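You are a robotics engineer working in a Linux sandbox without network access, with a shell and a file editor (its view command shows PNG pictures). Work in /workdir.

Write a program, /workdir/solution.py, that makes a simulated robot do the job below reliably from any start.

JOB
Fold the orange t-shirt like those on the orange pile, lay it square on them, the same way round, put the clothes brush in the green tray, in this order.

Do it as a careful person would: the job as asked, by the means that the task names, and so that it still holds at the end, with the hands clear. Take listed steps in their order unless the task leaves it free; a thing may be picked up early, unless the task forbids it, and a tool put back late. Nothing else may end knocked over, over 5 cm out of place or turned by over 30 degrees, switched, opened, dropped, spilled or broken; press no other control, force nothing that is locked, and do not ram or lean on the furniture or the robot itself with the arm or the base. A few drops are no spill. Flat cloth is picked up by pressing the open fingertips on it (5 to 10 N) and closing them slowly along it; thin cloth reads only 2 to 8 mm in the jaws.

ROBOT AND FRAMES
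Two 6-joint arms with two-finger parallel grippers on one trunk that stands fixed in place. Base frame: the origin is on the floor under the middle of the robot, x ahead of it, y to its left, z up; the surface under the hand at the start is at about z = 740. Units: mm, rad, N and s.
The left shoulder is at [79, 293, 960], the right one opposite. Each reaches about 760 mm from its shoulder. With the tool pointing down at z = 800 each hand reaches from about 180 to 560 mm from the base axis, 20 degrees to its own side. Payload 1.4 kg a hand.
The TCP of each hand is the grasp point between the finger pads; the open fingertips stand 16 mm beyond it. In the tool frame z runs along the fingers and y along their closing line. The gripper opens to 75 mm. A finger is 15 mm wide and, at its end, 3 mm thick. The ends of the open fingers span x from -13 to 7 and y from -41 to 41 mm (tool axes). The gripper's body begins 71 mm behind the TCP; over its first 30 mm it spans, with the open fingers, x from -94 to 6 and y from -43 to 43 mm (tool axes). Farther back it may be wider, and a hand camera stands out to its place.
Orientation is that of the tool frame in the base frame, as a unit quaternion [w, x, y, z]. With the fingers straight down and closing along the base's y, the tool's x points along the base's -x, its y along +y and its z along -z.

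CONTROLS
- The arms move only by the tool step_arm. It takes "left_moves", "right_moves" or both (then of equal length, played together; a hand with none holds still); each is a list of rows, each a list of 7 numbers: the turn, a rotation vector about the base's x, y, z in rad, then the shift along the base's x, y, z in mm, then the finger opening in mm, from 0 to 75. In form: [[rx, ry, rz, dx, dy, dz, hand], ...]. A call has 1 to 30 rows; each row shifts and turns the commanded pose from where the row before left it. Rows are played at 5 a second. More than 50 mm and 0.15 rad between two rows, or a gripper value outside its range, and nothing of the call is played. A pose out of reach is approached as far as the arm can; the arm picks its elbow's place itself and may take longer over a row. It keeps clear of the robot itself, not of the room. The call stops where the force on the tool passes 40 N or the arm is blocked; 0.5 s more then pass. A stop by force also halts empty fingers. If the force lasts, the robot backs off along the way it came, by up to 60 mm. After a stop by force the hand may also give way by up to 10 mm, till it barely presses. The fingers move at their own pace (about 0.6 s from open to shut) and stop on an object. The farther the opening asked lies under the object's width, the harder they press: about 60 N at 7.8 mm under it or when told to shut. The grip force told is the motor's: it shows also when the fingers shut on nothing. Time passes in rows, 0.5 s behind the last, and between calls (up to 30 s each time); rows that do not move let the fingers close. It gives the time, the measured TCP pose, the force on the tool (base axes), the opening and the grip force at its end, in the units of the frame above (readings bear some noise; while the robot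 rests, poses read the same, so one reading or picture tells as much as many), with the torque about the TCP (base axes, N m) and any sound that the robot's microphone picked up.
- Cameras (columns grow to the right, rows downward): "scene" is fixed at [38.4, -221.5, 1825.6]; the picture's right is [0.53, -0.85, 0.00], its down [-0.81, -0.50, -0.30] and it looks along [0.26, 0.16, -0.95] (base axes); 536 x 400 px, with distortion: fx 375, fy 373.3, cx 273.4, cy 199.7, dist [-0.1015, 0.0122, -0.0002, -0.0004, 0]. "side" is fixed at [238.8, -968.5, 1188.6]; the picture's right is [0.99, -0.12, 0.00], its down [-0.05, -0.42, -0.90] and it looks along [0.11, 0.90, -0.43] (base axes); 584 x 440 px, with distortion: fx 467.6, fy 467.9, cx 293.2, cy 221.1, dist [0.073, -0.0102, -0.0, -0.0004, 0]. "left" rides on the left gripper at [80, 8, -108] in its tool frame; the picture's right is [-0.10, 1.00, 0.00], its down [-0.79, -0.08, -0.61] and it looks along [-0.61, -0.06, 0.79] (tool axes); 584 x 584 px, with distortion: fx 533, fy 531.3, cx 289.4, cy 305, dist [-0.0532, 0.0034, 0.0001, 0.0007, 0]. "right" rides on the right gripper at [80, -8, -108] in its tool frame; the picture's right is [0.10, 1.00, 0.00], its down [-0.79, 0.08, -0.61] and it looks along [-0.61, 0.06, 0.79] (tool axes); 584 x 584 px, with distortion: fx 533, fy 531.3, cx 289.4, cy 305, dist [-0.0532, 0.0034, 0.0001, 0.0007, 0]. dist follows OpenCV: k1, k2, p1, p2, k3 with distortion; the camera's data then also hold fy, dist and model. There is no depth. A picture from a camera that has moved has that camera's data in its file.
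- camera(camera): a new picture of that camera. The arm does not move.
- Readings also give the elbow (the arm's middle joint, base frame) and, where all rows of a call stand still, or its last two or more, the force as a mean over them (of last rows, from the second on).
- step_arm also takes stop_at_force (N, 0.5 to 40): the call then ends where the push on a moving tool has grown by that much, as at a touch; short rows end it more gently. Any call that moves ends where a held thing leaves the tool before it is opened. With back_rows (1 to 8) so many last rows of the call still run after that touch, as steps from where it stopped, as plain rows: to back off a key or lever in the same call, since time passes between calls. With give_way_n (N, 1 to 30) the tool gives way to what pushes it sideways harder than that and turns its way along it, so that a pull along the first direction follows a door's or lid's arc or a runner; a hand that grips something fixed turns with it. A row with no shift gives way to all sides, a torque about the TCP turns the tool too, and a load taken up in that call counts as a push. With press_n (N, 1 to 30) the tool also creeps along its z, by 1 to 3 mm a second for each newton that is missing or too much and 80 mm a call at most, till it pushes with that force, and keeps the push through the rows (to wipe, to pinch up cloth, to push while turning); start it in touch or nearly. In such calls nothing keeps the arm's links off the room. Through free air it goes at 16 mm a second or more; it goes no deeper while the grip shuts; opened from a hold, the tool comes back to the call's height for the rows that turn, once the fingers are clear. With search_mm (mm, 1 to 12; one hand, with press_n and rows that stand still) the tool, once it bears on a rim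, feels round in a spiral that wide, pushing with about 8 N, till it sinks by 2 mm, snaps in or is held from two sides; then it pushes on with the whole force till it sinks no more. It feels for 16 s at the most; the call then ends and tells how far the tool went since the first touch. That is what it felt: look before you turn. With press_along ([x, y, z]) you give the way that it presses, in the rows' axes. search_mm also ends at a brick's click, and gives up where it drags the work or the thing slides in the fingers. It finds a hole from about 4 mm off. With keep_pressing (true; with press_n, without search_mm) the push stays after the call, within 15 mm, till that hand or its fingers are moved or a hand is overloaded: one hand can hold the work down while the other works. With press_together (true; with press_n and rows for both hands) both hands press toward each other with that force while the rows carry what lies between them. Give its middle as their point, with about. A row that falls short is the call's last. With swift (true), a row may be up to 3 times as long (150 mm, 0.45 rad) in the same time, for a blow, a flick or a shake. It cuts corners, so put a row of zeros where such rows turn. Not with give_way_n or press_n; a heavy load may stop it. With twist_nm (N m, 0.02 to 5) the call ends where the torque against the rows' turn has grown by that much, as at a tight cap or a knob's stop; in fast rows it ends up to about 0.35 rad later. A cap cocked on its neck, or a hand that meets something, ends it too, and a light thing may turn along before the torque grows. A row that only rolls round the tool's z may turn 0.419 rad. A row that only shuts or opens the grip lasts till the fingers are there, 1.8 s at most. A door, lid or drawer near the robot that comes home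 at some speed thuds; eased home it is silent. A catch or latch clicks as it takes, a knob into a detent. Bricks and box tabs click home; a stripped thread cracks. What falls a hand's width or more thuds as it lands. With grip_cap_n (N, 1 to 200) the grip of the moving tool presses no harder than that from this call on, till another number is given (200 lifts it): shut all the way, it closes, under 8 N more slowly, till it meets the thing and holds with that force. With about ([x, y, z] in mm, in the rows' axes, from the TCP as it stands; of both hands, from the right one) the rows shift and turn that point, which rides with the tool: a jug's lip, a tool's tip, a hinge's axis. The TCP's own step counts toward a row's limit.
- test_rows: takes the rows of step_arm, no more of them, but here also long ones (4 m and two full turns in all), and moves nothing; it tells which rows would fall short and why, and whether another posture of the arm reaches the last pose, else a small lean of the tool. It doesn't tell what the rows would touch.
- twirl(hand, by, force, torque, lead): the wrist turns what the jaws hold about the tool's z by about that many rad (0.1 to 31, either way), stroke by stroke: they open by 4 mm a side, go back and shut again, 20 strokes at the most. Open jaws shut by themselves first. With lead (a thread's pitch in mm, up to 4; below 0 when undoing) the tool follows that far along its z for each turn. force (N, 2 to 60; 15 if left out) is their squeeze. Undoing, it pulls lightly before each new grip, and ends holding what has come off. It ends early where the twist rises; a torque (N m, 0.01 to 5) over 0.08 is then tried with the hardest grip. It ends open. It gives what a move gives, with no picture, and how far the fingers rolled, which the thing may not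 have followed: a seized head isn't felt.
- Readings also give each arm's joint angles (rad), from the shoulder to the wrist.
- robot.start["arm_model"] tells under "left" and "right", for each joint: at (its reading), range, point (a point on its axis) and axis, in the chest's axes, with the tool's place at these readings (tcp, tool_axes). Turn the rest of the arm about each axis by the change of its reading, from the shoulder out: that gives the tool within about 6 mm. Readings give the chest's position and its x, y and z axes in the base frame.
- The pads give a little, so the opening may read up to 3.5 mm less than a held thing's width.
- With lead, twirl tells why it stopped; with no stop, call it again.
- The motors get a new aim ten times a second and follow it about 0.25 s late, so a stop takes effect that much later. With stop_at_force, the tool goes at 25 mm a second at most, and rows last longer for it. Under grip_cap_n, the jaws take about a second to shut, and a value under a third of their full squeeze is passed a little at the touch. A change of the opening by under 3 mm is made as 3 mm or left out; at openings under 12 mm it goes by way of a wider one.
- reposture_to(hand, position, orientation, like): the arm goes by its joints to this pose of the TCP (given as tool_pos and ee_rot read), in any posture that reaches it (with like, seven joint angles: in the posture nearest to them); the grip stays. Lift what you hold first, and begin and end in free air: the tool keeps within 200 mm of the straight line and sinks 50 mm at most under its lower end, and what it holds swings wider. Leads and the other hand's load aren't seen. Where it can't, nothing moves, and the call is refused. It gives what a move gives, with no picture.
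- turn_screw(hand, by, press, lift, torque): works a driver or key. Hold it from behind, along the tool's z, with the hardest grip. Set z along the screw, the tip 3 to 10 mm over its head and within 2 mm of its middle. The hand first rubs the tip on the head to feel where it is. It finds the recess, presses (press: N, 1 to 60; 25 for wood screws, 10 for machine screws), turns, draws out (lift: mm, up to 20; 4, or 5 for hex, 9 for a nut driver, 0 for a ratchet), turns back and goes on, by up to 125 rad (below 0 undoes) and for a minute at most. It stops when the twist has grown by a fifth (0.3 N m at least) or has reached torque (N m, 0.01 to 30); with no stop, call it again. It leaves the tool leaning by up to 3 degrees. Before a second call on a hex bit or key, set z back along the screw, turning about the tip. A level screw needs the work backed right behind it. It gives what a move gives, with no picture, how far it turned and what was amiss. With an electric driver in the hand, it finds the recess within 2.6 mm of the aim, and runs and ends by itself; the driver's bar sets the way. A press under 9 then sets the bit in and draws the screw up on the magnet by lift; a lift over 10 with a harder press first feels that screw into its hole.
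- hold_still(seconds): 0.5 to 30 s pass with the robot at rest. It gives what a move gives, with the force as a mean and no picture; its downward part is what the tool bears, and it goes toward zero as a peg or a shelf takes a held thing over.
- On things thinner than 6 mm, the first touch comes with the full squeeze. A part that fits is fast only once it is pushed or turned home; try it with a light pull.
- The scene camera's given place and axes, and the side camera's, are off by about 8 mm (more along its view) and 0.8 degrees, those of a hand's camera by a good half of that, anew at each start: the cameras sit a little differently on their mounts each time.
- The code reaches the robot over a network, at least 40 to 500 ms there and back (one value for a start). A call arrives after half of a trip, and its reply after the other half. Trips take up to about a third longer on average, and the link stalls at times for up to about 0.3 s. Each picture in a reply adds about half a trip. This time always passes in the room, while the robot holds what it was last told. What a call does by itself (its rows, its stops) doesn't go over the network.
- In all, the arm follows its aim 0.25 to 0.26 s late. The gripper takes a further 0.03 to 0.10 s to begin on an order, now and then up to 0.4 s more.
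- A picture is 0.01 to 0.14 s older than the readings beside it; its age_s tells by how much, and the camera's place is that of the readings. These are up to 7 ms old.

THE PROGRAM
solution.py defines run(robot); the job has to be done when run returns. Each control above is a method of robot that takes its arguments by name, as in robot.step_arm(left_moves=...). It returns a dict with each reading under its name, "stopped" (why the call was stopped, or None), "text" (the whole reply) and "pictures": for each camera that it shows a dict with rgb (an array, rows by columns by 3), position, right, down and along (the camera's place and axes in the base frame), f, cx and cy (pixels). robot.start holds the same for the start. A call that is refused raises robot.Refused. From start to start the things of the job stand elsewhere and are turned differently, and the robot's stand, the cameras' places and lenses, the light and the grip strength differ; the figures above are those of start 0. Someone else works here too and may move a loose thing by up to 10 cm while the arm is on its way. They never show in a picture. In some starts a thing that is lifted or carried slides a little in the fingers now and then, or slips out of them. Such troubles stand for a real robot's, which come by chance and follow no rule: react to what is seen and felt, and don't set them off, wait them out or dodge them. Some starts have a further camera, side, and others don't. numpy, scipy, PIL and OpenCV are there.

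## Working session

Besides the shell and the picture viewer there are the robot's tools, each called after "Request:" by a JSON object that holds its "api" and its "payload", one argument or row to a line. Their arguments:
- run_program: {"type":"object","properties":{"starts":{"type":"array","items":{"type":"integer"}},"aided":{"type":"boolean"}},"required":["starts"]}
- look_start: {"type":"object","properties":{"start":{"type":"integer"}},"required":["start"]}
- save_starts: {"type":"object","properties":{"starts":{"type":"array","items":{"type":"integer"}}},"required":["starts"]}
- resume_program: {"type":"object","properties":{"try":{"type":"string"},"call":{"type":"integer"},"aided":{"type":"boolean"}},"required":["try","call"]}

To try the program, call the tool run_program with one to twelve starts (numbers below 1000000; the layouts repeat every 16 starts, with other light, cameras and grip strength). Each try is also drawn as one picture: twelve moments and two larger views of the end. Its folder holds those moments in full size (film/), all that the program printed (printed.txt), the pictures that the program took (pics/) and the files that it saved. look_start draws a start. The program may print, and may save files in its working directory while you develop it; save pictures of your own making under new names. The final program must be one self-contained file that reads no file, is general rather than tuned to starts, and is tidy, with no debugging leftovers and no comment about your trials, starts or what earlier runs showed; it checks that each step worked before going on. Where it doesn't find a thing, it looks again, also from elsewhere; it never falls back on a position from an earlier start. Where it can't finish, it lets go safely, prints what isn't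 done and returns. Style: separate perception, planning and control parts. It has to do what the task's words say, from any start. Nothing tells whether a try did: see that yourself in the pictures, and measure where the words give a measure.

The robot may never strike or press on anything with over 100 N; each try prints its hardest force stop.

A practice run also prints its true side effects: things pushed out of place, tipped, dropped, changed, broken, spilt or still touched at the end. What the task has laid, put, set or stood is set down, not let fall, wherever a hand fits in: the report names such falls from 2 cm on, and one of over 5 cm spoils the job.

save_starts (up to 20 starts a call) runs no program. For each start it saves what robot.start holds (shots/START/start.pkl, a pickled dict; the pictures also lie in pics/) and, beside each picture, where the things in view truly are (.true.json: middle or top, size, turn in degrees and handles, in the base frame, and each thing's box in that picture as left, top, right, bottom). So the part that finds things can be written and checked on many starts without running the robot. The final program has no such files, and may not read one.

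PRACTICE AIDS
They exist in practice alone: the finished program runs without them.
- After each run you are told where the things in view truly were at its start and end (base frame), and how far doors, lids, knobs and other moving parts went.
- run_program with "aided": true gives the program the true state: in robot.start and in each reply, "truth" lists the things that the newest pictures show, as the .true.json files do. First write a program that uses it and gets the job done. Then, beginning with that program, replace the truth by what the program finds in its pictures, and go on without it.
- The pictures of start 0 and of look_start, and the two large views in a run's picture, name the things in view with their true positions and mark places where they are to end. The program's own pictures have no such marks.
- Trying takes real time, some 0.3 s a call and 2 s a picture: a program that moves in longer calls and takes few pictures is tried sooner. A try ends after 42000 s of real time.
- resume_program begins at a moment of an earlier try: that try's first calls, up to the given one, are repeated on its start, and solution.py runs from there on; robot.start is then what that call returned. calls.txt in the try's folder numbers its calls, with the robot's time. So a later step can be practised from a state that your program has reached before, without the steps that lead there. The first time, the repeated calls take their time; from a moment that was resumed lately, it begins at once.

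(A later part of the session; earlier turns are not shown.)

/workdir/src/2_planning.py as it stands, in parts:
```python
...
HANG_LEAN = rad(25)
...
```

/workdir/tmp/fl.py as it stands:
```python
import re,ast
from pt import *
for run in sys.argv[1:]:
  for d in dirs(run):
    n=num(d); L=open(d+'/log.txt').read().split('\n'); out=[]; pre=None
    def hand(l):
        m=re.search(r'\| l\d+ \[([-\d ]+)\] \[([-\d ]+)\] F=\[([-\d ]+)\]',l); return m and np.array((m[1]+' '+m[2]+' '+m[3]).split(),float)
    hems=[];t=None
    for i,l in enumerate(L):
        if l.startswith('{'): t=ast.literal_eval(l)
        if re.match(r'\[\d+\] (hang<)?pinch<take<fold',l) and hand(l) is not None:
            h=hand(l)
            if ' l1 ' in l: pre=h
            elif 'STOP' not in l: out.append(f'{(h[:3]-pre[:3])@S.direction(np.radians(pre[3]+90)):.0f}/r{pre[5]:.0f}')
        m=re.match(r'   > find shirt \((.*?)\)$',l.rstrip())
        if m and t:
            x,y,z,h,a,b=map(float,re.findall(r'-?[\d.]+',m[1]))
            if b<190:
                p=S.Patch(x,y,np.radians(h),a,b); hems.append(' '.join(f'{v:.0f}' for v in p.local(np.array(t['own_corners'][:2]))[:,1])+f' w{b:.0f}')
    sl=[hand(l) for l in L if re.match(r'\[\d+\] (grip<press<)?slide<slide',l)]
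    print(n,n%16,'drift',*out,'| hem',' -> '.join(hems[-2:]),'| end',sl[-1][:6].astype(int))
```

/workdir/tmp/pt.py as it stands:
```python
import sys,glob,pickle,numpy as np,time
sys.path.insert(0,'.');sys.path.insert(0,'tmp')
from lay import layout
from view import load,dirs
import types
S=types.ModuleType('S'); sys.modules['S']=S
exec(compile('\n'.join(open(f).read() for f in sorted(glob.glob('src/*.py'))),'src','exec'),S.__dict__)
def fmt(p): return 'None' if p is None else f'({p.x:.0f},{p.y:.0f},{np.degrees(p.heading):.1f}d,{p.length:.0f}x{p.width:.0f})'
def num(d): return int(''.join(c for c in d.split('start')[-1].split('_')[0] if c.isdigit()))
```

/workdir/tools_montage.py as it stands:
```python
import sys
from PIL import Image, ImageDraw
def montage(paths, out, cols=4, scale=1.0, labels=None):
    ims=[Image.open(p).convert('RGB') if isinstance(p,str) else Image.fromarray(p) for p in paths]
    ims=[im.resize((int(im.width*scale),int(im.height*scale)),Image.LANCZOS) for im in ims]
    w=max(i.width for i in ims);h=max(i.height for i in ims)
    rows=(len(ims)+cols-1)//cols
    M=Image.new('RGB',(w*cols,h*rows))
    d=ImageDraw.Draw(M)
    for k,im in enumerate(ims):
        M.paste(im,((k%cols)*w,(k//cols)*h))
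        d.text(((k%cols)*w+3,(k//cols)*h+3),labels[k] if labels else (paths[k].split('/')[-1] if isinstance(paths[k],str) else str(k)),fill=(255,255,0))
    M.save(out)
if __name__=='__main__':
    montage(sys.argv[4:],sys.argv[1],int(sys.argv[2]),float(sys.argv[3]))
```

Request:
{"api": "run_program", "payload": {
  "starts": [20,36,52,68,84,86,87,94,72,76,82,99],
  "aided": true
}}

```text
start 20: the program ran to its end; ended at 274 s after 107 calls; force stops 0; side effects: none; picture: runs/026_start20/film.png
truly, at the start (base frame, mm): orange shop t-shirt middle [562.0, -15.0, 742.0], its own corners (two of the hem, then the upper outer ends) [[772.0, -159.0, 742.0], [762.0, 142.0, 743.0], [453.0, 211.0, 743.0], [469.0, -249.0, 743.0]], the middle of its top edge [382.0, -21.0, 742.0], 100% lying open; clothes brush middle [419.0, 388.0, 755.0], turned -3.0 degrees; green tray top [505.0, -545.0, 744.0], turned -90.0 degrees; folded orange t-shirt middle [478.0, -362.0, 770.0], turned -85.0 degrees; folded orange t-shirt middle [485.0, -367.0, 750.0], turned -88.0 degrees; green tray middle [505.0, -545.0, 750.0], turned -90.0 degrees
truly, at the end (base frame, mm): orange shop t-shirt middle [480.0, -356.0, 793.0], its own corners (two of the hem, then the upper outer ends) [[568.0, -280.0, 778.0], [576.0, -442.0, 779.0], [525.0, -342.0, 786.0], [543.0, -320.0, 786.0]], the middle of its top edge [570.0, -371.0, 788.0], 29% lying open; clothes brush middle [419.0, 388.0, 755.0], turned -3.0 degrees; green tray top [505.0, -545.0, 744.0], turned -90.0 degrees; folded orange t-shirt middle [478.0, -363.0, 770.0], turned -85.0 degrees; folded orange t-shirt middle [485.0, -367.0, 750.0], turned -88.0 degrees; green tray middle [505.0,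 -545.0, 750.0], turned -90.0 degrees

start 36: the program ran to its end; ended at 274 s after 103 calls; force stops 0; side effects: none; picture: runs/026_start36/film.png
truly, at the start (base frame, mm): orange shop t-shirt middle [562.0, -15.0, 742.0], its own corners (two of the hem, then the upper outer ends) [[772.0, -159.0, 742.0], [762.0, 142.0, 743.0], [453.0, 211.0, 743.0], [469.0, -249.0, 743.0]], the middle of its top edge [382.0, -21.0, 742.0], 100% lying open; clothes brush middle [419.0, 388.0, 755.0], turned -3.0 degrees; green tray top [505.0, -545.0, 744.0], turned -90.0 degrees; folded orange t-shirt middle [478.0, -362.0, 770.0], turned -85.0 degrees; folded orange t-shirt middle [485.0, -367.0, 750.0], turned -88.0 degrees
truly, at the end (base frame, mm): orange shop t-shirt middle [477.0, -354.0, 793.0], its own corners (two of the hem, then the upper outer ends) [[558.0, -290.0, 782.0], [545.0, -438.0, 784.0], [524.0, -344.0, 786.0], [546.0, -330.0, 788.0]], the middle of its top edge [573.0, -375.0, 782.0], 30% lying open; clothes brush middle [419.0, 388.0, 755.0], turned -3.0 degrees; green tray top [505.0, -545.0, 744.0], turned -90.0 degrees; folded orange t-shirt middle [476.0, -363.0, 770.0], turned -85.0 degrees; folded orange t-shirt middle [484.0, -368.0, 750.0], turned -88.0 degrees; green tray middle [505.0, -545.0, 750.0], turned -90.0 degrees

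start 52: the program ran to its end; ended at 266 s after 100 calls; force stops 0; side effects: none; picture: runs/026_start52/film.png
truly, at the start (base frame, mm): orange shop t-shirt middle [562.0, -15.0, 742.0], its own corners (two of the hem, then the upper outer ends) [[772.0, -159.0, 742.0], [762.0, 142.0, 743.0], [453.0, 211.0, 743.0], [469.0, -249.0, 743.0]], the middle of its top edge [382.0, -21.0, 742.0], 100% lying open; clothes brush middle [419.0, 388.0, 755.0], turned -3.0 degrees; green tray top [505.0, -545.0, 744.0], turned -90.0 degrees; folded orange t-shirt middle [478.0, -362.0, 770.0], turned -85.0 degrees; folded orange t-shirt middle [485.0, -367.0, 750.0], turned -88.0 degrees
truly, at the end (base frame, mm): orange shop t-shirt middle [477.0, -354.0, 793.0], its own corners (two of the hem, then the upper outer ends) [[556.0, -285.0, 785.0], [574.0, -401.0, 789.0], [499.0, -315.0, 794.0], [545.0, -329.0, 785.0]], the middle of its top edge [571.0, -376.0, 790.0], 29% lying open; clothes brush middle [419.0, 388.0, 755.0], turned -3.0 degrees; green tray top [505.0, -545.0, 744.0], turned -90.0 degrees; folded orange t-shirt middle [477.0, -364.0, 770.0], turned -85.0 degrees; folded orange t-shirt middle [484.0, -368.0, 750.0], turned -87.0 degrees; green tray middle [505.0, -545.0, 750.0], turned -90.0 degrees

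start 68: the program ran to its end; ended at 274 s after 104 calls; force stops 0; side effects: none; picture: runs/026_start68/film.png
truly, at the start (base frame, mm): orange shop t-shirt middle [562.0, -15.0, 742.0], its own corners (two of the hem, then the upper outer ends) [[772.0, -159.0, 742.0], [762.0, 142.0, 743.0], [453.0, 211.0, 743.0], [469.0, -249.0, 743.0]], the middle of its top edge [382.0, -21.0, 742.0], 100% lying open; clothes brush middle [419.0, 388.0, 755.0], turned -3.0 degrees; green tray top [505.0, -545.0, 744.0], turned -90.0 degrees; folded orange t-shirt middle [478.0, -362.0, 770.0], turned -85.0 degrees; folded orange t-shirt middle [485.0, -367.0, 750.0], turned -88.0 degrees; green tray middle [505.0, -545.0, 750.0], turned -90.0 degrees
truly, at the end (base frame, mm): orange shop t-shirt middle [478.0, -349.0, 792.0], its own corners (two of the hem, then the upper outer ends) [[569.0, -296.0, 776.0], [583.0, -393.0, 793.0], [510.0, -333.0, 790.0], [551.0, -337.0, 791.0]], the middle of its top edge [568.0, -346.0, 793.0], 28% lying open; clothes brush middle [419.0, 388.0, 755.0], turned -3.0 degrees; green tray top [505.0, -545.0, 744.0], turned -90.0 degrees; folded orange t-shirt middle [476.0, -363.0, 770.0], turned -85.0 degrees; folded orange t-shirt middle [484.0, -368.0, 750.0], turned -88.0 degrees; green tray middle [505.0, -545.0, 750.0], turned -90.0 degrees

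start 84: the program ran to its end; ended at 302 s after 103 calls; force stops 0; side effects: none; picture: runs/026_start84/film.png
truly, at the start (base frame, mm): orange shop t-shirt middle [562.0, -15.0, 742.0], its own corners (two of the hem, then the upper outer ends) [[772.0, -159.0, 742.0], [762.0, 142.0, 743.0], [453.0, 211.0, 743.0], [469.0, -249.0, 743.0]], the middle of its top edge [382.0, -21.0, 742.0], 100% lying open; clothes brush middle [419.0, 388.0, 755.0], turned -3.0 degrees; green tray top [505.0, -545.0, 744.0], turned -90.0 degrees; folded orange t-shirt middle [478.0, -362.0, 770.0], turned -85.0 degrees; folded orange t-shirt middle [485.0, -367.0, 750.0], turned -88.0 degrees; green tray middle [505.0, -545.0, 750.0], turned -90.0 degrees
truly, at the end (base frame, mm): orange shop t-shirt middle [480.0, -356.0, 795.0], its own corners (two of the hem, then the upper outer ends) [[571.0, -299.0, 783.0], [575.0, -408.0, 790.0], [507.0, -341.0, 795.0], [551.0, -336.0, 785.0]], the middle of its top edge [574.0, -378.0, 787.0], 27% lying open; clothes brush middle [419.0, 388.0, 755.0], turned -3.0 degrees; green tray top [505.0, -545.0, 744.0], turned -90.0 degrees; folded orange t-shirt middle [477.0, -362.0, 770.0], turned -85.0 degrees; folded orange t-shirt middle [485.0, -367.0, 750.0], turned -88.0 degrees; green tray middle [505.0, -545.0, 750.0], turned -90.0 degrees

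start 86: the program ran to its end; ended at 329 s after 103 calls; force stops 0; side effects: none; picture: runs/026_start86/film.png
truly, at the start (base frame, mm): orange shop t-shirt middle [562.0, 85.0, 742.0], its own corners (two of the hem, then the upper outer ends) [[772.0, -59.0, 742.0], [762.0, 242.0, 743.0], [453.0, 311.0, 743.0], [469.0, -149.0, 743.0]], the middle of its top edge [382.0, 79.0, 742.0], 100% lying open; clothes brush middle [483.0, 399.0, 755.0], turned 127.0 degrees; green tray top [505.0, -445.0, 744.0], turned -90.0 degrees; folded orange t-shirt middle [495.0, -268.0, 770.0], turned -98.0 degrees; folded orange t-shirt middle [498.0, -275.0, 750.0], turned -100.0 degrees; green tray middle [505.0, -445.0, 750.0], turned -90.0 degrees
truly, at the end (base frame, mm): orange shop t-shirt middle [489.0, -255.0, 794.0], its own corners (two of the hem, then the upper outer ends) [[562.0, -209.0, 790.0], [544.0, -327.0, 792.0], [561.0, -293.0, 794.0], [549.0, -266.0, 788.0]], the middle of its top edge [587.0, -258.0, 782.0], 31% lying open; clothes brush middle [483.0, 399.0, 755.0], turned 127.0 degrees; green tray top [505.0, -445.0, 744.0], turned -90.0 degrees; folded orange t-shirt middle [494.0, -268.0, 770.0], turned -98.0 degrees; folded orange t-shirt middle [498.0, -275.0, 750.0], turned -100.0 degrees; green tray middle [505.0, -445.0, 750.0], turned -90.0 degrees

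start 87: the program ran to its end; ended at 307 s after 102 calls; force stops 0; side effects: none; picture: runs/026_start87/film.png
truly, at the start (base frame, mm): orange shop t-shirt middle [462.0, 185.0, 742.0], its own corners (two of the hem, then the upper outer ends) [[672.0, 41.0, 742.0], [662.0, 342.0, 743.0], [353.0, 411.0, 743.0], [369.0, -49.0, 743.0]], the middle of its top edge [282.0, 179.0, 742.0], 100% lying open; clothes brush middle [413.0, 521.0, 755.0], turned 136.0 degrees; green tray top [405.0, -345.0, 744.0], turned -90.0 degrees; folded orange t-shirt middle [382.0, -177.0, 770.0], turned -83.0 degrees; folded orange t-shirt middle [389.0, -180.0, 750.0], turned -85.0 degrees; green tray middle [405.0, -345.0, 750.0], turned -90.0 degrees
truly, at the end (base frame, mm): orange shop t-shirt middle [364.0, -179.0, 794.0], its own corners (two of the hem, then the upper outer ends) [[421.0, -128.0, 787.0], [479.0, -204.0, 791.0], [417.0, -217.0, 791.0], [434.0, -155.0, 788.0]], the middle of its top edge [461.0, -173.0, 788.0], 29% lying open; clothes brush middle [413.0, 521.0, 755.0], turned 136.0 degrees; green tray top [405.0, -345.0, 744.0], turned -90.0 degrees; folded orange t-shirt middle [382.0, -177.0, 770.0], turned -83.0 degrees; folded orange t-shirt middle [389.0, -180.0, 750.0], turned -85.0 degrees; green tray middle [405.0, -345.0, 750.0], turned -90.0 degrees

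start 94: the program ran to its end; ended at 302 s after 98 calls; force stops 0; side effects: none; picture: runs/026_start94/film.png
truly, at the start (base frame, mm): orange shop t-shirt middle [412.0, 135.0, 742.0], its own corners (two of the hem, then the upper outer ends) [[622.0, -9.0, 742.0], [612.0, 292.0, 743.0], [303.0, 361.0, 743.0], [319.0, -99.0, 743.0]], the middle of its top edge [232.0, 129.0, 742.0], 100% lying open; clothes brush middle [256.0, 396.0, 755.0], turned -179.0 degrees; green tray top [355.0, -395.0, 744.0], turned -90.0 degrees; folded orange t-shirt middle [338.0, -214.0, 770.0], turned -83.0 degrees; folded orange t-shirt middle [345.0, -216.0, 750.0], turned -85.0 degrees; green tray middle [355.0, -395.0, 750.0], turned -90.0 degrees
truly, at the end (base frame, mm): orange shop t-shirt middle [331.0, -217.0, 793.0], its own corners (two of the hem, then the upper outer ends) [[418.0, -189.0, 787.0], [429.0, -243.0, 789.0], [396.0, -202.0, 793.0], [376.0, -264.0, 797.0]], the middle of its top edge [422.0, -210.0, 792.0], 26% lying open; clothes brush middle [256.0, 396.0, 755.0], turned -179.0 degrees; green tray top [355.0, -395.0, 744.0], turned -90.0 degrees; folded orange t-shirt middle [337.0, -214.0, 770.0], turned -82.0 degrees; folded orange t-shirt middle [345.0, -217.0, 750.0], turned -85.0 degrees; green tray middle [355.0, -395.0, 750.0], turned -90.0 degrees

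start 72: the program ran to its end; ended at 272 s after 100 calls; force stops 0; side effects: none; picture: runs/026_start72/film.png
truly, at the start (base frame, mm): orange shop t-shirt middle [412.0, 35.0, 742.0], its own corners (two of the hem, then the upper outer ends) [[622.0, -109.0, 742.0], [612.0, 192.0, 743.0], [303.0, 261.0, 743.0], [319.0, -199.0, 743.0]], the middle of its top edge [232.0, 29.0, 742.0], 100% lying open; clothes brush middle [251.0, 339.0, 755.0], turned 148.0 degrees; green tray top [355.0, -495.0, 744.0], turned -90.0 degrees; folded orange t-shirt middle [333.0, -319.0, 770.0], turned -93.0 degrees; folded orange t-shirt middle [338.0, -326.0, 750.0], turned -96.0 degrees; green tray middle [355.0, -495.0, 750.0], turned -90.0 degrees; folded grey t-shirt middle [697.0, -459.0, 769.0], turned -89.0 degrees
truly, at the end (base frame, mm): orange shop t-shirt middle [329.0, -322.0, 794.0], its own corners (two of the hem, then the upper outer ends) [[433.0, -260.0, 791.0], [420.0, -385.0, 792.0], [386.0, -326.0, 789.0], [389.0, -326.0, 800.0]], the middle of its top edge [412.0, -339.0, 789.0], 27% lying open; clothes brush middle [251.0, 339.0, 755.0], turned 148.0 degrees; green tray top [355.0, -495.0, 744.0], turned -90.0 degrees; folded orange t-shirt middle [330.0, -319.0, 770.0], turned -93.0 degrees; folded orange t-shirt middle [336.0, -326.0, 750.0], turned -96.0 degrees; green tray middle [355.0, -495.0, 750.0], turned -90.0 degrees

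start 76: the program ran to its end; ended at 272 s after 105 calls; force stops 0; side effects: none; picture: runs/026_start76/film.png
truly, at the start (base frame, mm): orange shop t-shirt middle [512.0, 35.0, 742.0], its own corners (two of the hem, then the upper outer ends) [[722.0, -109.0, 742.0], [712.0, 192.0, 743.0], [403.0, 261.0, 743.0], [419.0, -199.0, 743.0]], the middle of its top edge [332.0, 29.0, 742.0], 100% lying open; clothes brush middle [461.0, 353.0, 755.0], turned -67.0 degrees; green tray top [455.0, -495.0, 744.0], turned -90.0 degrees; folded orange t-shirt middle [438.0, -321.0, 770.0], turned -89.0 degrees; folded orange t-shirt middle [445.0, -327.0, 750.0], turned -91.0 degrees
truly, at the end (base frame, mm): orange shop t-shirt middle [437.0, -325.0, 793.0], its own corners (two of the hem, then the upper outer ends) [[534.0, -278.0, 787.0], [531.0, -385.0, 794.0], [482.0, -333.0, 790.0], [512.0, -310.0, 786.0]], the middle of its top edge [525.0, -345.0, 796.0], 30% lying open; clothes brush middle [461.0, 353.0, 755.0], turned -67.0 degrees; green tray top [455.0, -495.0, 744.0], turned -90.0 degrees; folded orange t-shirt middle [435.0, -321.0, 770.0], turned -89.0 degrees; folded orange t-shirt middle [442.0, -327.0, 750.0], turned -91.0 degrees; green tray middle [455.0, -495.0, 750.0], turned -90.0 degrees

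start 82: the program ran to its end; ended at 275 s after 101 calls; force stops 0; side effects: none; picture: runs/026_start82/film.png
truly, at the start (base frame, mm): orange shop t-shirt middle [462.0, 85.0, 742.0], its own corners (two of the hem, then the upper outer ends) [[672.0, -59.0, 742.0], [662.0, 242.0, 743.0], [353.0, 311.0, 743.0], [369.0, -149.0, 743.0]], the middle of its top edge [282.0, 79.0, 742.0], 100% lying open; clothes brush middle [437.0, 406.0, 755.0], turned -51.0 degrees; green tray top [405.0, -445.0, 744.0], turned -90.0 degrees; folded orange t-shirt middle [399.0, -264.0, 770.0], turned -84.0 degrees; folded orange t-shirt middle [406.0, -268.0, 750.0], turned -87.0 degrees; green tray middle [405.0, -445.0, 750.0], turned -90.0 degrees
truly, at the end (base frame, mm): orange shop t-shirt middle [389.0, -269.0, 794.0], its own corners (two of the hem, then the upper outer ends) [[495.0, -223.0, 791.0], [488.0, -293.0, 793.0], [429.0, -232.0, 790.0], [433.0, -323.0, 798.0]], the middle of its top edge [481.0, -259.0, 802.0], 25% lying open; clothes brush middle [437.0, 406.0, 755.0], turned -51.0 degrees; green tray top [405.0, -445.0, 744.0], turned -90.0 degrees; folded orange t-shirt middle [399.0, -265.0, 770.0], turned -84.0 degrees; folded orange t-shirt middle [406.0, -268.0, 750.0], turned -87.0 degrees; green tray middle [405.0, -445.0, 750.0], turned -90.0 degrees

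start 99: the program ran to its end; ended at 263 s after 103 calls; force stops 0; side effects: none; picture: runs/026_start99/film.png
truly, at the start (base frame, mm): orange shop t-shirt middle [562.0, 185.0, 742.0], its own corners (two of the hem, then the upper outer ends) [[772.0, 41.0, 742.0], [762.0, 342.0, 743.0], [453.0, 411.0, 743.0], [469.0, -49.0, 743.0]], the middle of its top edge [382.0, 179.0, 742.0], 100% lying open; clothes brush middle [480.0, 567.0, 755.0], turned -38.0 degrees; green tray top [505.0, -345.0, 744.0], turned -90.0 degrees; folded orange t-shirt middle [496.0, -166.0, 770.0], turned -86.0 degrees; folded orange t-shirt middle [503.0, -171.0, 750.0], turned -88.0 degrees; green tray middle [505.0, -345.0, 750.0], turned -90.0 degrees
truly, at the end (base frame, mm): orange shop t-shirt middle [483.0, -150.0, 795.0], its own corners (two of the hem, then the upper outer ends) [[571.0, -69.0, 779.0], [591.0, -191.0, 791.0], [531.0, -131.0, 792.0], [538.0, -207.0, 801.0]], the middle of its top edge [570.0, -128.0, 786.0], 26% lying open; clothes brush middle [480.0, 567.0, 755.0], turned -38.0 degrees; green tray top [505.0, -345.0, 744.0], turned -90.0 degrees; folded orange t-shirt middle [496.0, -166.0, 770.0], turned -86.0 degrees; folded orange t-shirt middle [503.0, -171.0, 750.0], turned -88.0 degrees; green tray middle [505.0, -345.0, 750.0], turned -90.0 degrees
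```

```bash
cd /workdir && python3 tmp/ly2.py 026 | sed 's/ start / /; s/| neck/|n/; s/ z8[0-9]*$//'; python3 tmp/fl.py 026; python3 tmp/strips.py 026; grep -h NOTE runs/026*/log.txt | cut -c1-90 | sort | uniq -c
```

```text
== 20 4
 toward-aim 100,24 s45 t8 L14,81,64 R-10,46,-30 end -70,-4 s44 t11 |n 88,-9 hem 93,-15 far 103,-76 near 80,-74 o0.25
 toward-yaw 99,31 s45 t9 L20,94,22 R-6,40,-28 end -68,-8 s42 t1 |n 88,-25 hem 80,-28 far 91,-100 near 70,-73 o0.26
 short-strict 75,19 s45 t6 L4,67,62 R-12,47,-26 end -71,-5 s44 t6 |n 86,-17 hem 81,-2 far 100,-96 near 79,-74 o0.26
 toward 108,30 s45 t6 L13,79,65 R-10,48,-31 end -70,-7 s42 t4 |n 86,-29 hem 95,-21 far 90,-89 near 70,-76 o0.26
 toward-strict 101,38 s46 t6 L2,66,64 R-10,49,-28 end -70,-7 s43 t5 |n 88,-25 hem 93,-10 far 92,-75 near 70,-77 o0.26
 base 83,1 s45 t4 L29,99,65 R-14,48,-27 end -70,-8 s43 t5 |n 84,-32 hem 88,-29 far 95,-101 near 69,-81 o0.27
 toward-aim 102,22 s45 t14 L15,82,65 R-9,45,-32 end -70,-3 s43 t12 |n 90,-17 hem 94,-7 far 121,-85 near 75,-75 o0.27
== 36 4
 toward-strict 99,39 s48 t4 L2,66,63 R-12,53,-28 end -72,-5 s46 t2 |n 85,-29 hem 76,-17 far 76,-81 near 77,-72 o0.25
 toward-aim 108,20 s49 t10 L21,88,64 R-11,49,-33 end -72,-0 s47 t10 |n 89,-15 hem 76,-25 far 92,-95 near 82,-67 o0.26
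 toward-yaw 112,27 s46 t6 L28,99,22 R-8,40,-31 end -72,-5 s45 t1 |n 86,-26 hem 55,-43 far 92,-108 near 78,-69 o0.27
 short-strict 77,19 s48 t3 L2,67,63 R-13,48,-26 end -76,-3 s45 t3 |n 83,-15 hem 64,-19 far 109,-97 near 79,-65 o0.27
 toward 108,26 s49 t6 L17,84,64 R-10,48,-31 end -73,-5 s46 t3 |n 89,-27 hem 79,-22 far 100,-77 near 77,-70 o0.27
 base 75,-1 s48 t7 L24,95,65 R-13,45,-30 end -73,-7 s47 t4 |n 91,-31 hem 57,-34 far 98,-84 near 76,-79 o0.28
 toward-strict 104,38 s47 t5 L2,65,65 R-12,52,-28 end -75,-4 s46 t5 |n 91,-22 hem 73,-8 far 114,-96 near 79,-75 o0.28
== 52 4
 toward-aim 102,24 s46 t7 L14,81,65 R-11,47,-30 end -73,-7 s45 t12 |n 88,-31 hem 83,-2 far 88,-78 near 78,-76 o0.24
 toward-yaw 101,31 s47 t9 L20,94,22 R-6,39,-28 end -71,-9 s45 t2 |n 88,-44 hem 87,-6 far 71,-89 near 75,-70 o0.25
 short-strict 77,18 s47 t6 L4,67,62 R-12,47,-25 end -72,-7 s46 t6 |n 87,-36 hem 84,10 far 95,-82 near 76,-77 o0.26
 toward 100,29 s48 t8 L9,76,64 R-14,54,-28 end -68,-9 s44 t3 |n 90,-45 hem 93,9 far 97,-89 near 75,-78 o0.26
 toward-strict 94,36 s48 t8 L-1,63,63 R-10,48,-27 end -70,-9 s45 t5 |n 90,-42 hem 90,10 far 97,-87 near 74,-78 o0.26
 base 82,0 s49 t7 L27,96,65 R-16,52,-26 end -70,-11 s43 t3 |n 86,-45 hem 84,-18 far 92,-94 near 72,-82 o0.26
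 toward-aim 103,20 s48 t11 L12,79,65 R-9,45,-32 end -71,-3 s46 t12 |n 91,-22 hem 87,11 far 114,-72 near 80,-74 o0.26
== 68 4
 toward-aim 105,21 s46 t9 L18,85,65 R-10,47,-30 end -70,-3 s43 t10 |n 91,-4 hem 99,0 far 96,-65 near 74,-73 o0.24
 toward-yaw 113,28 s46 t6 L25,97,22 R-6,39,-30 end -69,-9 s43 t1 |n 90,-20 hem 95,-12 far 76,-83 near 72,-77 o0.25
 short-strict 80,19 s47 t5 L3,68,64 R-12,48,-25 end -70,-7 s44 t5 |n 91,-15 hem 90,3 far 92,-63 near 73,-75 o0.24
 toward 111,29 s46 t5 L16,82,64 R-14,55,-30 end -69,-7 s43 t5 |n 94,-19 hem 101,1 far 88,-71 near 71,-75 o0.25
 toward-strict 101,41 s45 t5 L3,65,63 R-10,49,-29 end -69,-7 s44 t5 |n 92,-13 hem 98,12 far 90,-86 near 72,-74 o0.25
 base 74,0 s46 t7 L22,92,64 R-14,47,-25 end -70,-9 s43 t3 |n 88,-20 hem 91,-3 far 98,-101 near 70,-78 o0.26
 toward-aim 106,20 s47 t11 L17,84,64 R-10,46,-31 end -70,-1 s45 t13 |n 90,8 hem 99,9 far 120,-65 near 76,-70 o0.26
== 72 8
 lean 132,-2 s48 t-4 L2,73,19 R-23,71,-13 end -67,-6 s46 t-0 |n 84,-12 hem 89,14 far 89,-101 near 71,-70 o0.24
 base 128,-1 s50 t2 L2,61,31 R-11,51,-13 end -67,-4 s48 t1 |n 83,-7 hem 92,16 far 100,-98 near 75,-74 o0.25
 right10 127,-13 s49 t-1 L1,60,34 R-11,49,-13 end -68,-3 s48 t1 |n 80,-9 hem 92,11 far 93,-89 near 74,-74 o0.25
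 roll0 126,-15 s49 t-2 L2,60,29 R-11,49,-7 end -70,-3 s46 t-1 |n 76,-12 hem 86,9 far 103,-89 near 74,-71 o0.25
 over 159,-4 s50 t2 L2,62,41 R-12,54,-14 end -68,-3 s48 t2 |n 82,-9 hem 93,7 far 100,-95 near 75,-72 o0.26
 lean15 153,-2 s50 t-6 L2,60,35 R-9,51,-9 end -66,-3 s46 t3 |n 83,-8 hem 95,6 far 101,-99 near 73,-72 o0.26
 lean 129,-4 s50 t-2 L2,72,18 R-22,69,-13 end -69,-3 s46 t2 |n 78,-14 hem 93,2 far 102,-89 near 74,-69 o0.26
== 76 12
 lean 133,8 s48 t9 L24,82,26 R-19,70,-19 end -72,-8 s44 t4 |n 86,-19 hem 89,-28 far 86,-86 near 78,-82 o0.26
 base 128,7 s50 t10 L4,62,57 R-10,55,-25 end -72,-9 s44 t7 |n 84,-10 hem 93,-21 far 96,-99 near 77,-88 o0.27
 right10 122,-4 s50 t9 L3,62,62 R-8,49,-25 end -71,-9 s45 t7 |n 87,-16 hem 94,-24 far 91,-100 near 79,-89 o0.27
 roll0 118,8 s50 t10 L5,63,51 R-6,46,-26 end -69,-10 s44 t6 |n 88,-11 hem 91,-19 far 104,-94 near 81,-89 o0.27
 over 153,7 s50 t7 L11,73,65 R-6,49,-31 end -70,-8 s44 t6 |n 87,-16 hem 92,-23 far 103,-96 near 77,-87 o0.28
 lean15 121,9 s50 t9 L1,53,62 R-1,39,-25 end -71,-9 s45 t6 |n 87,-11 hem 93,-11 far 98,-103 near 79,-87 o0.29
 lean 125,6 s49 t4 L3,54,59 R-4,43,-20 end -71,-9 s44 t3 |n 86,-25 hem 94,-12 far 103,-116 near 77,-85 o0.27
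== 82 2
 lean 136,-1 s45 t-6 L2,72,20 R-18,70,-14 end -71,-12 s45 t-2 |n 81,-3 hem 91,-9 far 66,-83 near 70,-74 o0.22
 base 134,0 s46 t5 L2,59,24 R-8,54,-20 end -68,-10 s44 t2 |n 84,5 hem 93,6 far 79,-77 near 70,-74 o0.22
 right10 130,-12 s46 t2 L2,59,27 R-8,53,-19 end -68,-9 s44 t3 |n 83,8 hem 93,6 far 80,-76 near 70,-73 o0.22
 roll0 134,-0 s46 t2 L3,62,18 R-3,45,-27 end -70,-9 s44 t4 |n 80,11 hem 87,15 far 77,-72 near 72,-75 o0.22
 over 162,-0 s46 t2 L4,60,31 R-4,48,-29 end -69,-9 s44 t4 |n 83,9 hem 93,1 far 76,-75 near 70,-74 o0.22
 lean15 135,-2 s46 t-1 L3,51,35 R-3,45,-23 end -69,-8 s44 t3 |n 84,10 hem 95,7 far 91,-70 near 71,-72 o0.23
 lean 133,-1 s47 t4 L2,49,29 R5,32,-16 end -73,-8 s43 t-3 |n 81,-3 hem 92,-4 far 76,-85 near 72,-70 o0.23
== 84 4
 toward-strict 100,38 s45 t5 L3,67,65 R-11,50,-28 end -71,-6 s45 t0 |n 91,-31 hem 77,-17 far 73,-99 near 78,-69 o0.24
 toward-aim 93,27 s47 t12 L7,73,64 R-10,45,-28 end -69,-3 s45 t11 |n 93,-13 hem 87,-6 far 98,-64 near 81,-67 o0.24
 toward-yaw 106,32 s47 t5 L20,93,22 R-8,43,-29 end -72,-5 s44 t0 |n 88,-29 hem 83,-12 far 85,-80 near 77,-68 o0.25
 short-strict 69,22 s47 t9 L0,63,60 R-12,47,-24 end -70,-5 s45 t3 |n 90,-24 hem 81,-7 far 92,-76 near 81,-69 o0.25
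 toward 97,32 s49 t10 L5,71,64 R-14,54,-27 end -67,-5 s44 t1 |n 94,-32 hem 94,-14 far 92,-85 near 82,-68 o0.25
 base 70,4 s48 t10 L17,87,64 R-14,47,-24 end -69,-9 s44 t1 |n 90,-42 hem 82,-35 far 80,-93 near 77,-74 o0.25
 toward-strict 103,36 s48 t7 L2,65,64 R-10,49,-29 end -69,-5 s45 t1 |n 92,-25 hem 95,-0 far 103,-78 near 83,-68 o0.26
== 86 6
 base 122,15 s60 t-0 L16,67,65 R-2,59,-28 end -69,9 s63 t-1 |n 88,18 hem 53,1 far 85,-97 near 94,-73 o0.27
 lean 121,14 s59 t6 L36,83,29 R-10,71,-20 end -72,12 s63 t-1 |n 82,21 hem 50,1 far 91,-94 near 96,-67 o0.27
 right10 117,2 s61 t2 L18,68,64 R-1,58,-29 end -71,10 s64 t1 |n 88,20 hem 54,0 far 95,-96 near 93,-66 o0.29
 roll0 112,16 s60 t3 L7,60,62 R-3,57,-25 end -71,10 s62 t2 |n 89,26 hem 51,1 far 101,-92 near 90,-74 o0.29
 over 130,15 s60 t2 L25,75,63 R-1,57,-31 end -71,10 s61 t0 |n 90,20 hem 56,1 far 98,-97 near 91,-73 o0.29
 lean15 122,15 s61 t3 L16,65,62 R1,48,-28 end -74,11 s62 t0 |n 90,23 hem 58,14 far 105,-101 near 95,-72 o0.29
 base 122,14 s60 t3 L14,65,63 R-1,57,-30 end -72,11 s61 t0 |n 89,24 hem 56,8 far 110,-92 near 91,-72 o0.29
== 87 7
 lean 135,17 s60 t-3 L3,70,21 R-9,73,-14 end -72,1 s61 t-0 |n 79,-11 hem 70,5 far 98,-58 near 76,-87 o0.26
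 base 137,14 s61 t3 L4,59,18 R1,56,-20 end -74,2 s61 t2 |n 77,-1 hem 70,13 far 110,-76 near 78,-87 o0.26
 right10 137,2 s60 t3 L3,58,18 R-1,56,-19 end -74,2 s61 t2 |n 80,-6 hem 71,7 far 106,-79 near 77,-87 o0.26
 roll0 137,14 s61 t2 L4,58,1 R5,49,-32 end -73,2 s61 t4 |n 81,-1 hem 71,11 far 112,-76 near 77,-86 o0.26
 over 163,14 s60 t3 L4,58,16 R1,57,-22 end -74,4 s60 t3 |n 78,1 hem 73,12 far 120,-66 near 74,-85 o0.26
 lean15 137,13 s61 t3 L4,48,18 R4,48,-19 end -75,2 s61 t3 |n 80,-6 hem 73,9 far 116,-73 near 77,-86 o0.27
 lean 136,15 s59 t2 L3,71,18 R-8,71,-17 end -75,1 s60 t2 |n 78,-6 hem 68,3 far 108,-79 near 79,-86 o0.27
== 94 14
 lean 133,4 s51 t0 L2,73,20 R-14,71,-13 end -76,-5 s48 t1 |n 80,-4 hem 76,-29 far 71,-99 near 76,-77 o0.23
 base 133,5 s53 t6 L2,58,18 R-4,55,-16 end -73,-5 s50 t2 |n 85,1 hem 86,-17 far 84,-98 near 83,-77 o0.24
 right10 129,-5 s54 t5 L2,58,17 R-5,54,-14 end -75,-5 s50 t4 |n 83,3 hem 86,-16 far 86,-87 near 83,-78 o0.24
 roll0 131,6 s55 t5 L1,58,0 R-4,55,-18 end -74,-5 s50 t6 |n 84,9 hem 85,-4 far 92,-94 near 84,-76 o0.24
 over 157,6 s55 t6 L3,57,16 R-3,54,-17 end -74,-5 s50 t4 |n 86,1 hem 86,-12 far 85,-81 near 84,-77 o0.24
 lean15 131,5 s54 t5 L2,47,18 R1,47,-16 end -74,-3 s50 t4 |n 85,2 hem 87,-10 far 87,-85 near 85,-76 o0.25
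 lean 130,6 s55 t6 L2,70,18 R-14,70,-14 end -76,-5 s50 t3 |n 84,-7 hem 84,-12 far 79,-104 near 84,-76 o0.25
== 99 3
 base 142,19 s56 t-6 L4,59,32 R-1,58,-35 end -63,10 s56 t-2 |n 80,25 hem 85,28 far 99,-76 near 79,-56 o0.23
 lean 140,19 s53 t-2 L7,72,18 R-11,72,-21 end -64,10 s57 t-2 |n 77,31 hem 85,32 far 109,-73 near 80,-58 o0.23
 right10 141,6 s54 t-2 L6,61,32 R-1,58,-36 end -65,10 s56 t-3 |n 76,27 hem 86,30 far 104,-78 near 79,-56 o0.23
 roll0 141,19 s53 t-3 L7,63,28 R-2,57,-32 end -63,10 s56 t-2 |n 80,18 hem 85,32 far 108,-83 near 79,-58 o0.24
 over 168,20 s55 t-2 L6,60,39 R-1,57,-40 end -63,9 s55 t-2 |n 75,36 hem 87,35 far 110,-45 near 76,-55 o0.23
 lean15 141,19 s56 t-2 L5,50,38 R1,48,-33 end -64,11 s55 t-3 |n 76,33 hem 88,37 far 106,-80 near 78,-53 o0.23
 base 139,19 s54 t-3 L5,60,31 R0,58,-34 end -63,10 s55 t-1 |n 76,33 hem 87,30 far 109,-73 near 79,-56 o0.23
20 4 drift 9/r0 2/r3 | hem 8 -27 w149 -> 31 -29 w156 | end [363  -1 751 -11  11   2]
36 4 drift 9/r0 -5/r2 | hem 7 -39 w154 -> 10 -48 w155 | end [372 -28 751  -1  11  -1]
52 4 drift 7/r0 3/r2 | hem 13 -30 w145 -> 41 -36 w154 | end [368  29 750 -11  10   1]
68 4 drift 9/r0 -2/r3 | hem 3 -30 w146 -> 28 -31 w152 | end [372  21 750 -11  11   0]
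72 8 drift 4/r0 3/r0 | hem 19 -20 w146 -> 18 -22 w149 | end [300  63 744 -21   3   0]
76 12 drift 9/r0 -2/r2 7/r2 | hem 27 -41 w152 -> 43 -51 w161 | end [320  89 748 -21  11   3]
82 2 drift 4/r0 2/r1 | hem 15 -18 w150 -> 11 -18 w151 | end [309 120 746 -21   5   1]
84 4 drift 7/r0 5/r2 | hem 14 -28 w150 -> 23 -34 w155 | end [371  35 750 -11  11   2]
86 6 drift -3/r0 4/r-1 | hem 25 -41 w159 -> 32 -48 w168 | end [369  97 743 -11  11  -1]
87 7 drift -2/r0 -0/r-1 | hem 6 -30 w150 -> 18 -37 w159 | end [299 191 743 -22   3  -1]
94 14 drift 7/r0 3/r2 | hem 18 -28 w150 -> 23 -28 w151 | end [299 178 745 -21   3   1]
99 3 drift -0/r0 -1/r0 -2/r-1 | hem 24 -32 w152 -> 31 -55 w166 | end [385 206 740 -21  11  -1]
20 4 153 148 150 154 163 -> 167 156 147 149 159
36 4 156 155 153 152 162 -> 161 156 146 150 165
52 4 143 146 144 146 155 -> 170 156 141 144 153
68 4 144 146 149 150 158 -> 162 155 145 146 158
72 8 147 147 147 149 156 -> 149 149 147 150 158
76 12 153 152 153 153 161 -> 186 164 152 150 161
82 2 152 152 149 147 152 -> 153 152 149 146 152
84 4 155 149 153 150 158 -> 164 156 143 144 155
86 6 165 159 152 150 152 -> 176 168 158 147 146
87 7 147 150 150 149 155 -> 164 161 158 149 158
94 14 156 150 147 146 153 -> 161 155 144 145 155
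99 3 152 153 152 146 146 -> 180 167 147 146 147
      3       NOTE right hand out of reach, approached as far as the arm can: row 10 (row 10: join
      1       NOTE right hand out of reach, approached as far as the arm can: row 11 (row 11: join
      3       NOTE right hand out of reach, approached as far as the arm can: row 12 (row 12: join
      9       NOTE right hand out of reach, approached as far as the arm can: row 13 (row 13: join
      1       NOTE right hand out of reach, approached as far as the arm can: row 14 (row 14: join
      4       NOTE right hand out of reach, approached as far as the arm can: row 15 (row 15: join
      3       NOTE right hand out of reach, approached as far as the arm can: row 16 (row 16: join
      1       NOTE right hand out of reach, approached as far as the arm can: row 2 (row 2: joint 
      1       NOTE right hand out of reach, approached as far as the arm can: row 3 (row 3: joint 
      1       NOTE right hand out of reach, approached as far as the arm can: row 9 (row 9: joint 
```

```bash
cd /workdir
grep -B1 -A1 "NOTE" runs/026_start{84,20,76,72}/log.txt | cut -d: -f2- | cut -d- -f2- | cut -c1-210 | head -40; for d in runs/026*; do echo $d $(grep -c NOTE $d/log.txt); done; C=6 python3 pk.py 026
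```

```text
[81] haul<lay_on_pile<stack_shirt<main t=226.4 cpu=0.7 | l26 [ 525 -291  950] [-80  64  48] F=[-5  4  0] w=6.5 | r26 [ 555 -383  946] [ 84  45 -16] F=[-8  6 -5] w=6.5
      NOTE right hand out of reach, approached as far as the arm can: row 13 (row 13: joint 4 at its end (1 is at the shoulder); short by 10.0 mm and 0.017 rad)
[82] haul<lay_on_pile<stack_shirt<main t=230.1 cpu=0.0 | l14 [ 573 -275  992] [-65  93  22] F=[ 3 -6  1] w=6.5 | r14 [ 589 -367  993] [ 87  43 -29] F=[ 6 -2  1] w=6.5
-
[94] haul<lay_on_pile<stack_shirt<main t=277.8 cpu=0.8 | l21 [ 479 -313  912] [-86  61  39] F=[  6 -11   0] w=6.1 | r21 [ 496 -405  915] [79 47 -5] F=[-3  4 -3] w=6.5
      NOTE right hand out of reach, approached as far as the arm can: row 10 (row 10: joint 4 at its end (1 is at the shoulder); short by 9.0 mm and 0.035 rad)
[95] haul<lay_on_pile<stack_shirt<main t=281.0 cpu=0.0 | l12 [ 567 -270  993] [-83  65  64] F=[ 5 -8  1] w=6.1 | r12 [ 587 -364  991] [ 85  49 -29] F=[-1  2 -3] w=6.5
-
[81] haul<lay_on_pile<stack_shirt<main t=208.4 cpu=0.7 | l25 [ 534 -285  950] [-76  81  21] F=[-2  3  0] w=5.1 | r25 [ 558 -375  958] [ 93  33 -17] F=[-8  4 -4] w=6.1
      NOTE right hand out of reach, approached as far as the arm can: row 13 (row 13: joint 4 at its end (1 is at the shoulder); short by 6.0 mm and 0.017 rad)
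[82] haul<lay_on_pile<stack_shirt<main t=211.6 cpu=0.0 | l13 [ 543 -292 1003] [-81  67  62] F=[ 6 -8  0] w=4.8 | r13 [ 560 -381  998] [ 83  47 -26] F=[-2  2 -2] w=6.1
-
[85] haul<lay_on_pile<stack_shirt<main t=221.1 cpu=0.7 | l21 [ 504 -301  942] [-83  62  40] F=[ 3 -4 -2] w=4.8 | r21 [ 518 -389  941] [ 81  47 -10] F=[ 6 -4  1] w=6.1
      NOTE right hand out of reach, approached as far as the arm can: row 13 (row 13: joint 4 at its end (1 is at the shoulder); short by 10.0 mm and 0.017 rad)
[86] haul<lay_on_pile<stack_shirt<main t=223.6 cpu=0.0 | l9 [ 574 -278 1006] [-72  79  65] F=[-4  5 -1] w=4.8 | r9 [ 591 -367  997] [ 85  48 -31] F=[ 0  0 -1] w=6.1
-
[89] haul<lay_on_pile<stack_shirt<main t=233.1 cpu=0.9 | l19 [ 525 -292  946] [-84  62  46] F=[-7  8 -1] w=4.8 | r19 [ 540 -380  943] [ 82  48 -13] F=[-6  3 -2] w=6.1
      NOTE right hand out of reach, approached as far as the arm can: row 12 (row 12: joint 4 at its end (1 is at the shoulder); short by 10.0 mm and 0.017 rad)
[90] haul<lay_on_pile<stack_shirt<main t=235.3 cpu=0.0 | l8 [ 567 -270  996] [-83  66  64] F=[ 6 -8  0] w=4.8 | r8 [ 584 -361  996] [ 85  49 -28] F=[ 6 -4  2] w=6.1
-
[93] haul<lay_on_pile<stack_shirt<main t=245.0 cpu=1.0 | l22 [ 521 -286  943] [-84  62  41] F=[ 6 -9 -1] w=4.4 | r22 [ 530 -378  939] [ 82  48 -12] F=[-6  4 -3] w=6.1
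      NOTE right hand out of reach, approached as far as the arm can: row 13 (row 13: joint 4 at its end (1 is at the shoulder); short by 19.0 mm and 0.052 rad)
[94] haul<lay_on_pile<stack_shirt<main t=247.7 cpu=0.0 | l10 [ 554 -310 1004] [-56  99  65] F=[-6  7  1] w=4.4 | r10 [ 568 -398  995] [ 81  48 -27] F=[ 6 -3  2] w=6.1
-
[97] haul<lay_on_pile<stack_shirt<main t=257.7 cpu=0.8 | l22 [ 518 -313  950] [-88  62  60] F=[ 1 -3 -1] w=4.4 | r22 [ 532 -401  953] [ 79  48 -14] F=[-6  4 -2] w=6.1
      NOTE right hand out of reach, approached as far as the arm can: row 15 (row 15: joint 4 at its end (1 is at the shoulder); short by 13.0 mm and 0.035 rad)
[98] haul<lay_on_pile<stack_shirt<main t=258.9 cpu=0.0 | l8 [ 552 -309  990] [-65  89  66] F=[-7  7  0] w=4.4 | r8 [ 562 -401  977] [ 81  47 -21] F=[-6  4 -2] w=6.1
      NOTE right hand out of reach, approached as far as the arm can: row 3 (row 3: joint 4 at its end (1 is at the shoulder); short by 10.0 mm and 0.017 rad)
[99] haul<lay_on_pile<stack_shirt<main t=260.3 cpu=0.0 | l4 [ 563 -289 1003] [-70  82  65] F=[ 4 -4 -2] w=4.4 | r4 [ 592 -374  996] [ 86  45 -32] F=[ 6 -4  1] w=6.1
-
[89] haul<lay_on_pile<stack_shirt<main t=228.5 cpu=0.6 | l22 [ 534 -262  966] [-83  64  37] F=[ 3 -5 -1] w=4.5 | r22 [ 542 -362  963] [ 85  46 -16] F=[ 4 -1  2] w=6.8
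      NOTE right hand out of reach, approached as far as the arm can: row 15 (row 15: joint 4 at its end (1 is at the shoulder); short by 14.0 mm and 0.035 rad)
[90] haul<lay_on_pile<stack_shirt<main t=230.7 cpu=0.0 | l8 [ 584 -262 1004] [-78  73  65] F=[ 1 -1  1] w=4.5 | r8 [ 598 -361  994] [ 85  49 -31] F=[ 6 -2  1] w=6.8
-
[96] haul<lay_on_pile<stack_shirt<main t=252.1 cpu=0.7 | l25 [ 534 -263  961] [-87  52  50] F=[ 6 -9  1] w=4.2 | r25 [ 545 -362  961] [ 87  44 -16] F=[-8  5 -3] w=6.5
      NOTE right hand out of reach, approached as far as the arm can: row 15 (row 15: joint 4 at its end (1 is at the shoulder); short by 11.0 mm and 0.017 rad)
[97] haul<lay_on_pile<stack_shirt<main t=253.3 cpu=0.0 | l11 [ 558 -264  988] [-86  54  59] F=[-8  9 -2] w=4.2 | r11 [ 567 -361  973] [ 87  43 -20] F=[ 3 -1  1] w=6.5
      NOTE right hand out of reach, approached as far as the arm can: row 2 (row 2: joint 4 at its end (1 is at the shoulder); short by 10.0 mm and 0.017 rad)
[98] haul<lay_on_pile<stack_shirt<main t=259.3 cpu=0.0 | l27 [ 364 -287  817] [-83  50  21] F=[-2  7  4] w=4.2 | r27 [ 370 -375  803] [ 74  45 -15] F=[ 2 -1 -1] w=6.5
-
runs/026_start20 6
runs/026_start36 4
runs/026_start52 3
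runs/026_start68 5
runs/026_start72 2
runs/026_start76 3
runs/026_start82 2
runs/026_start84 2
runs/026_start86 0
runs/026_start87 0
runs/026_start94 0
runs/026_start99 0
```

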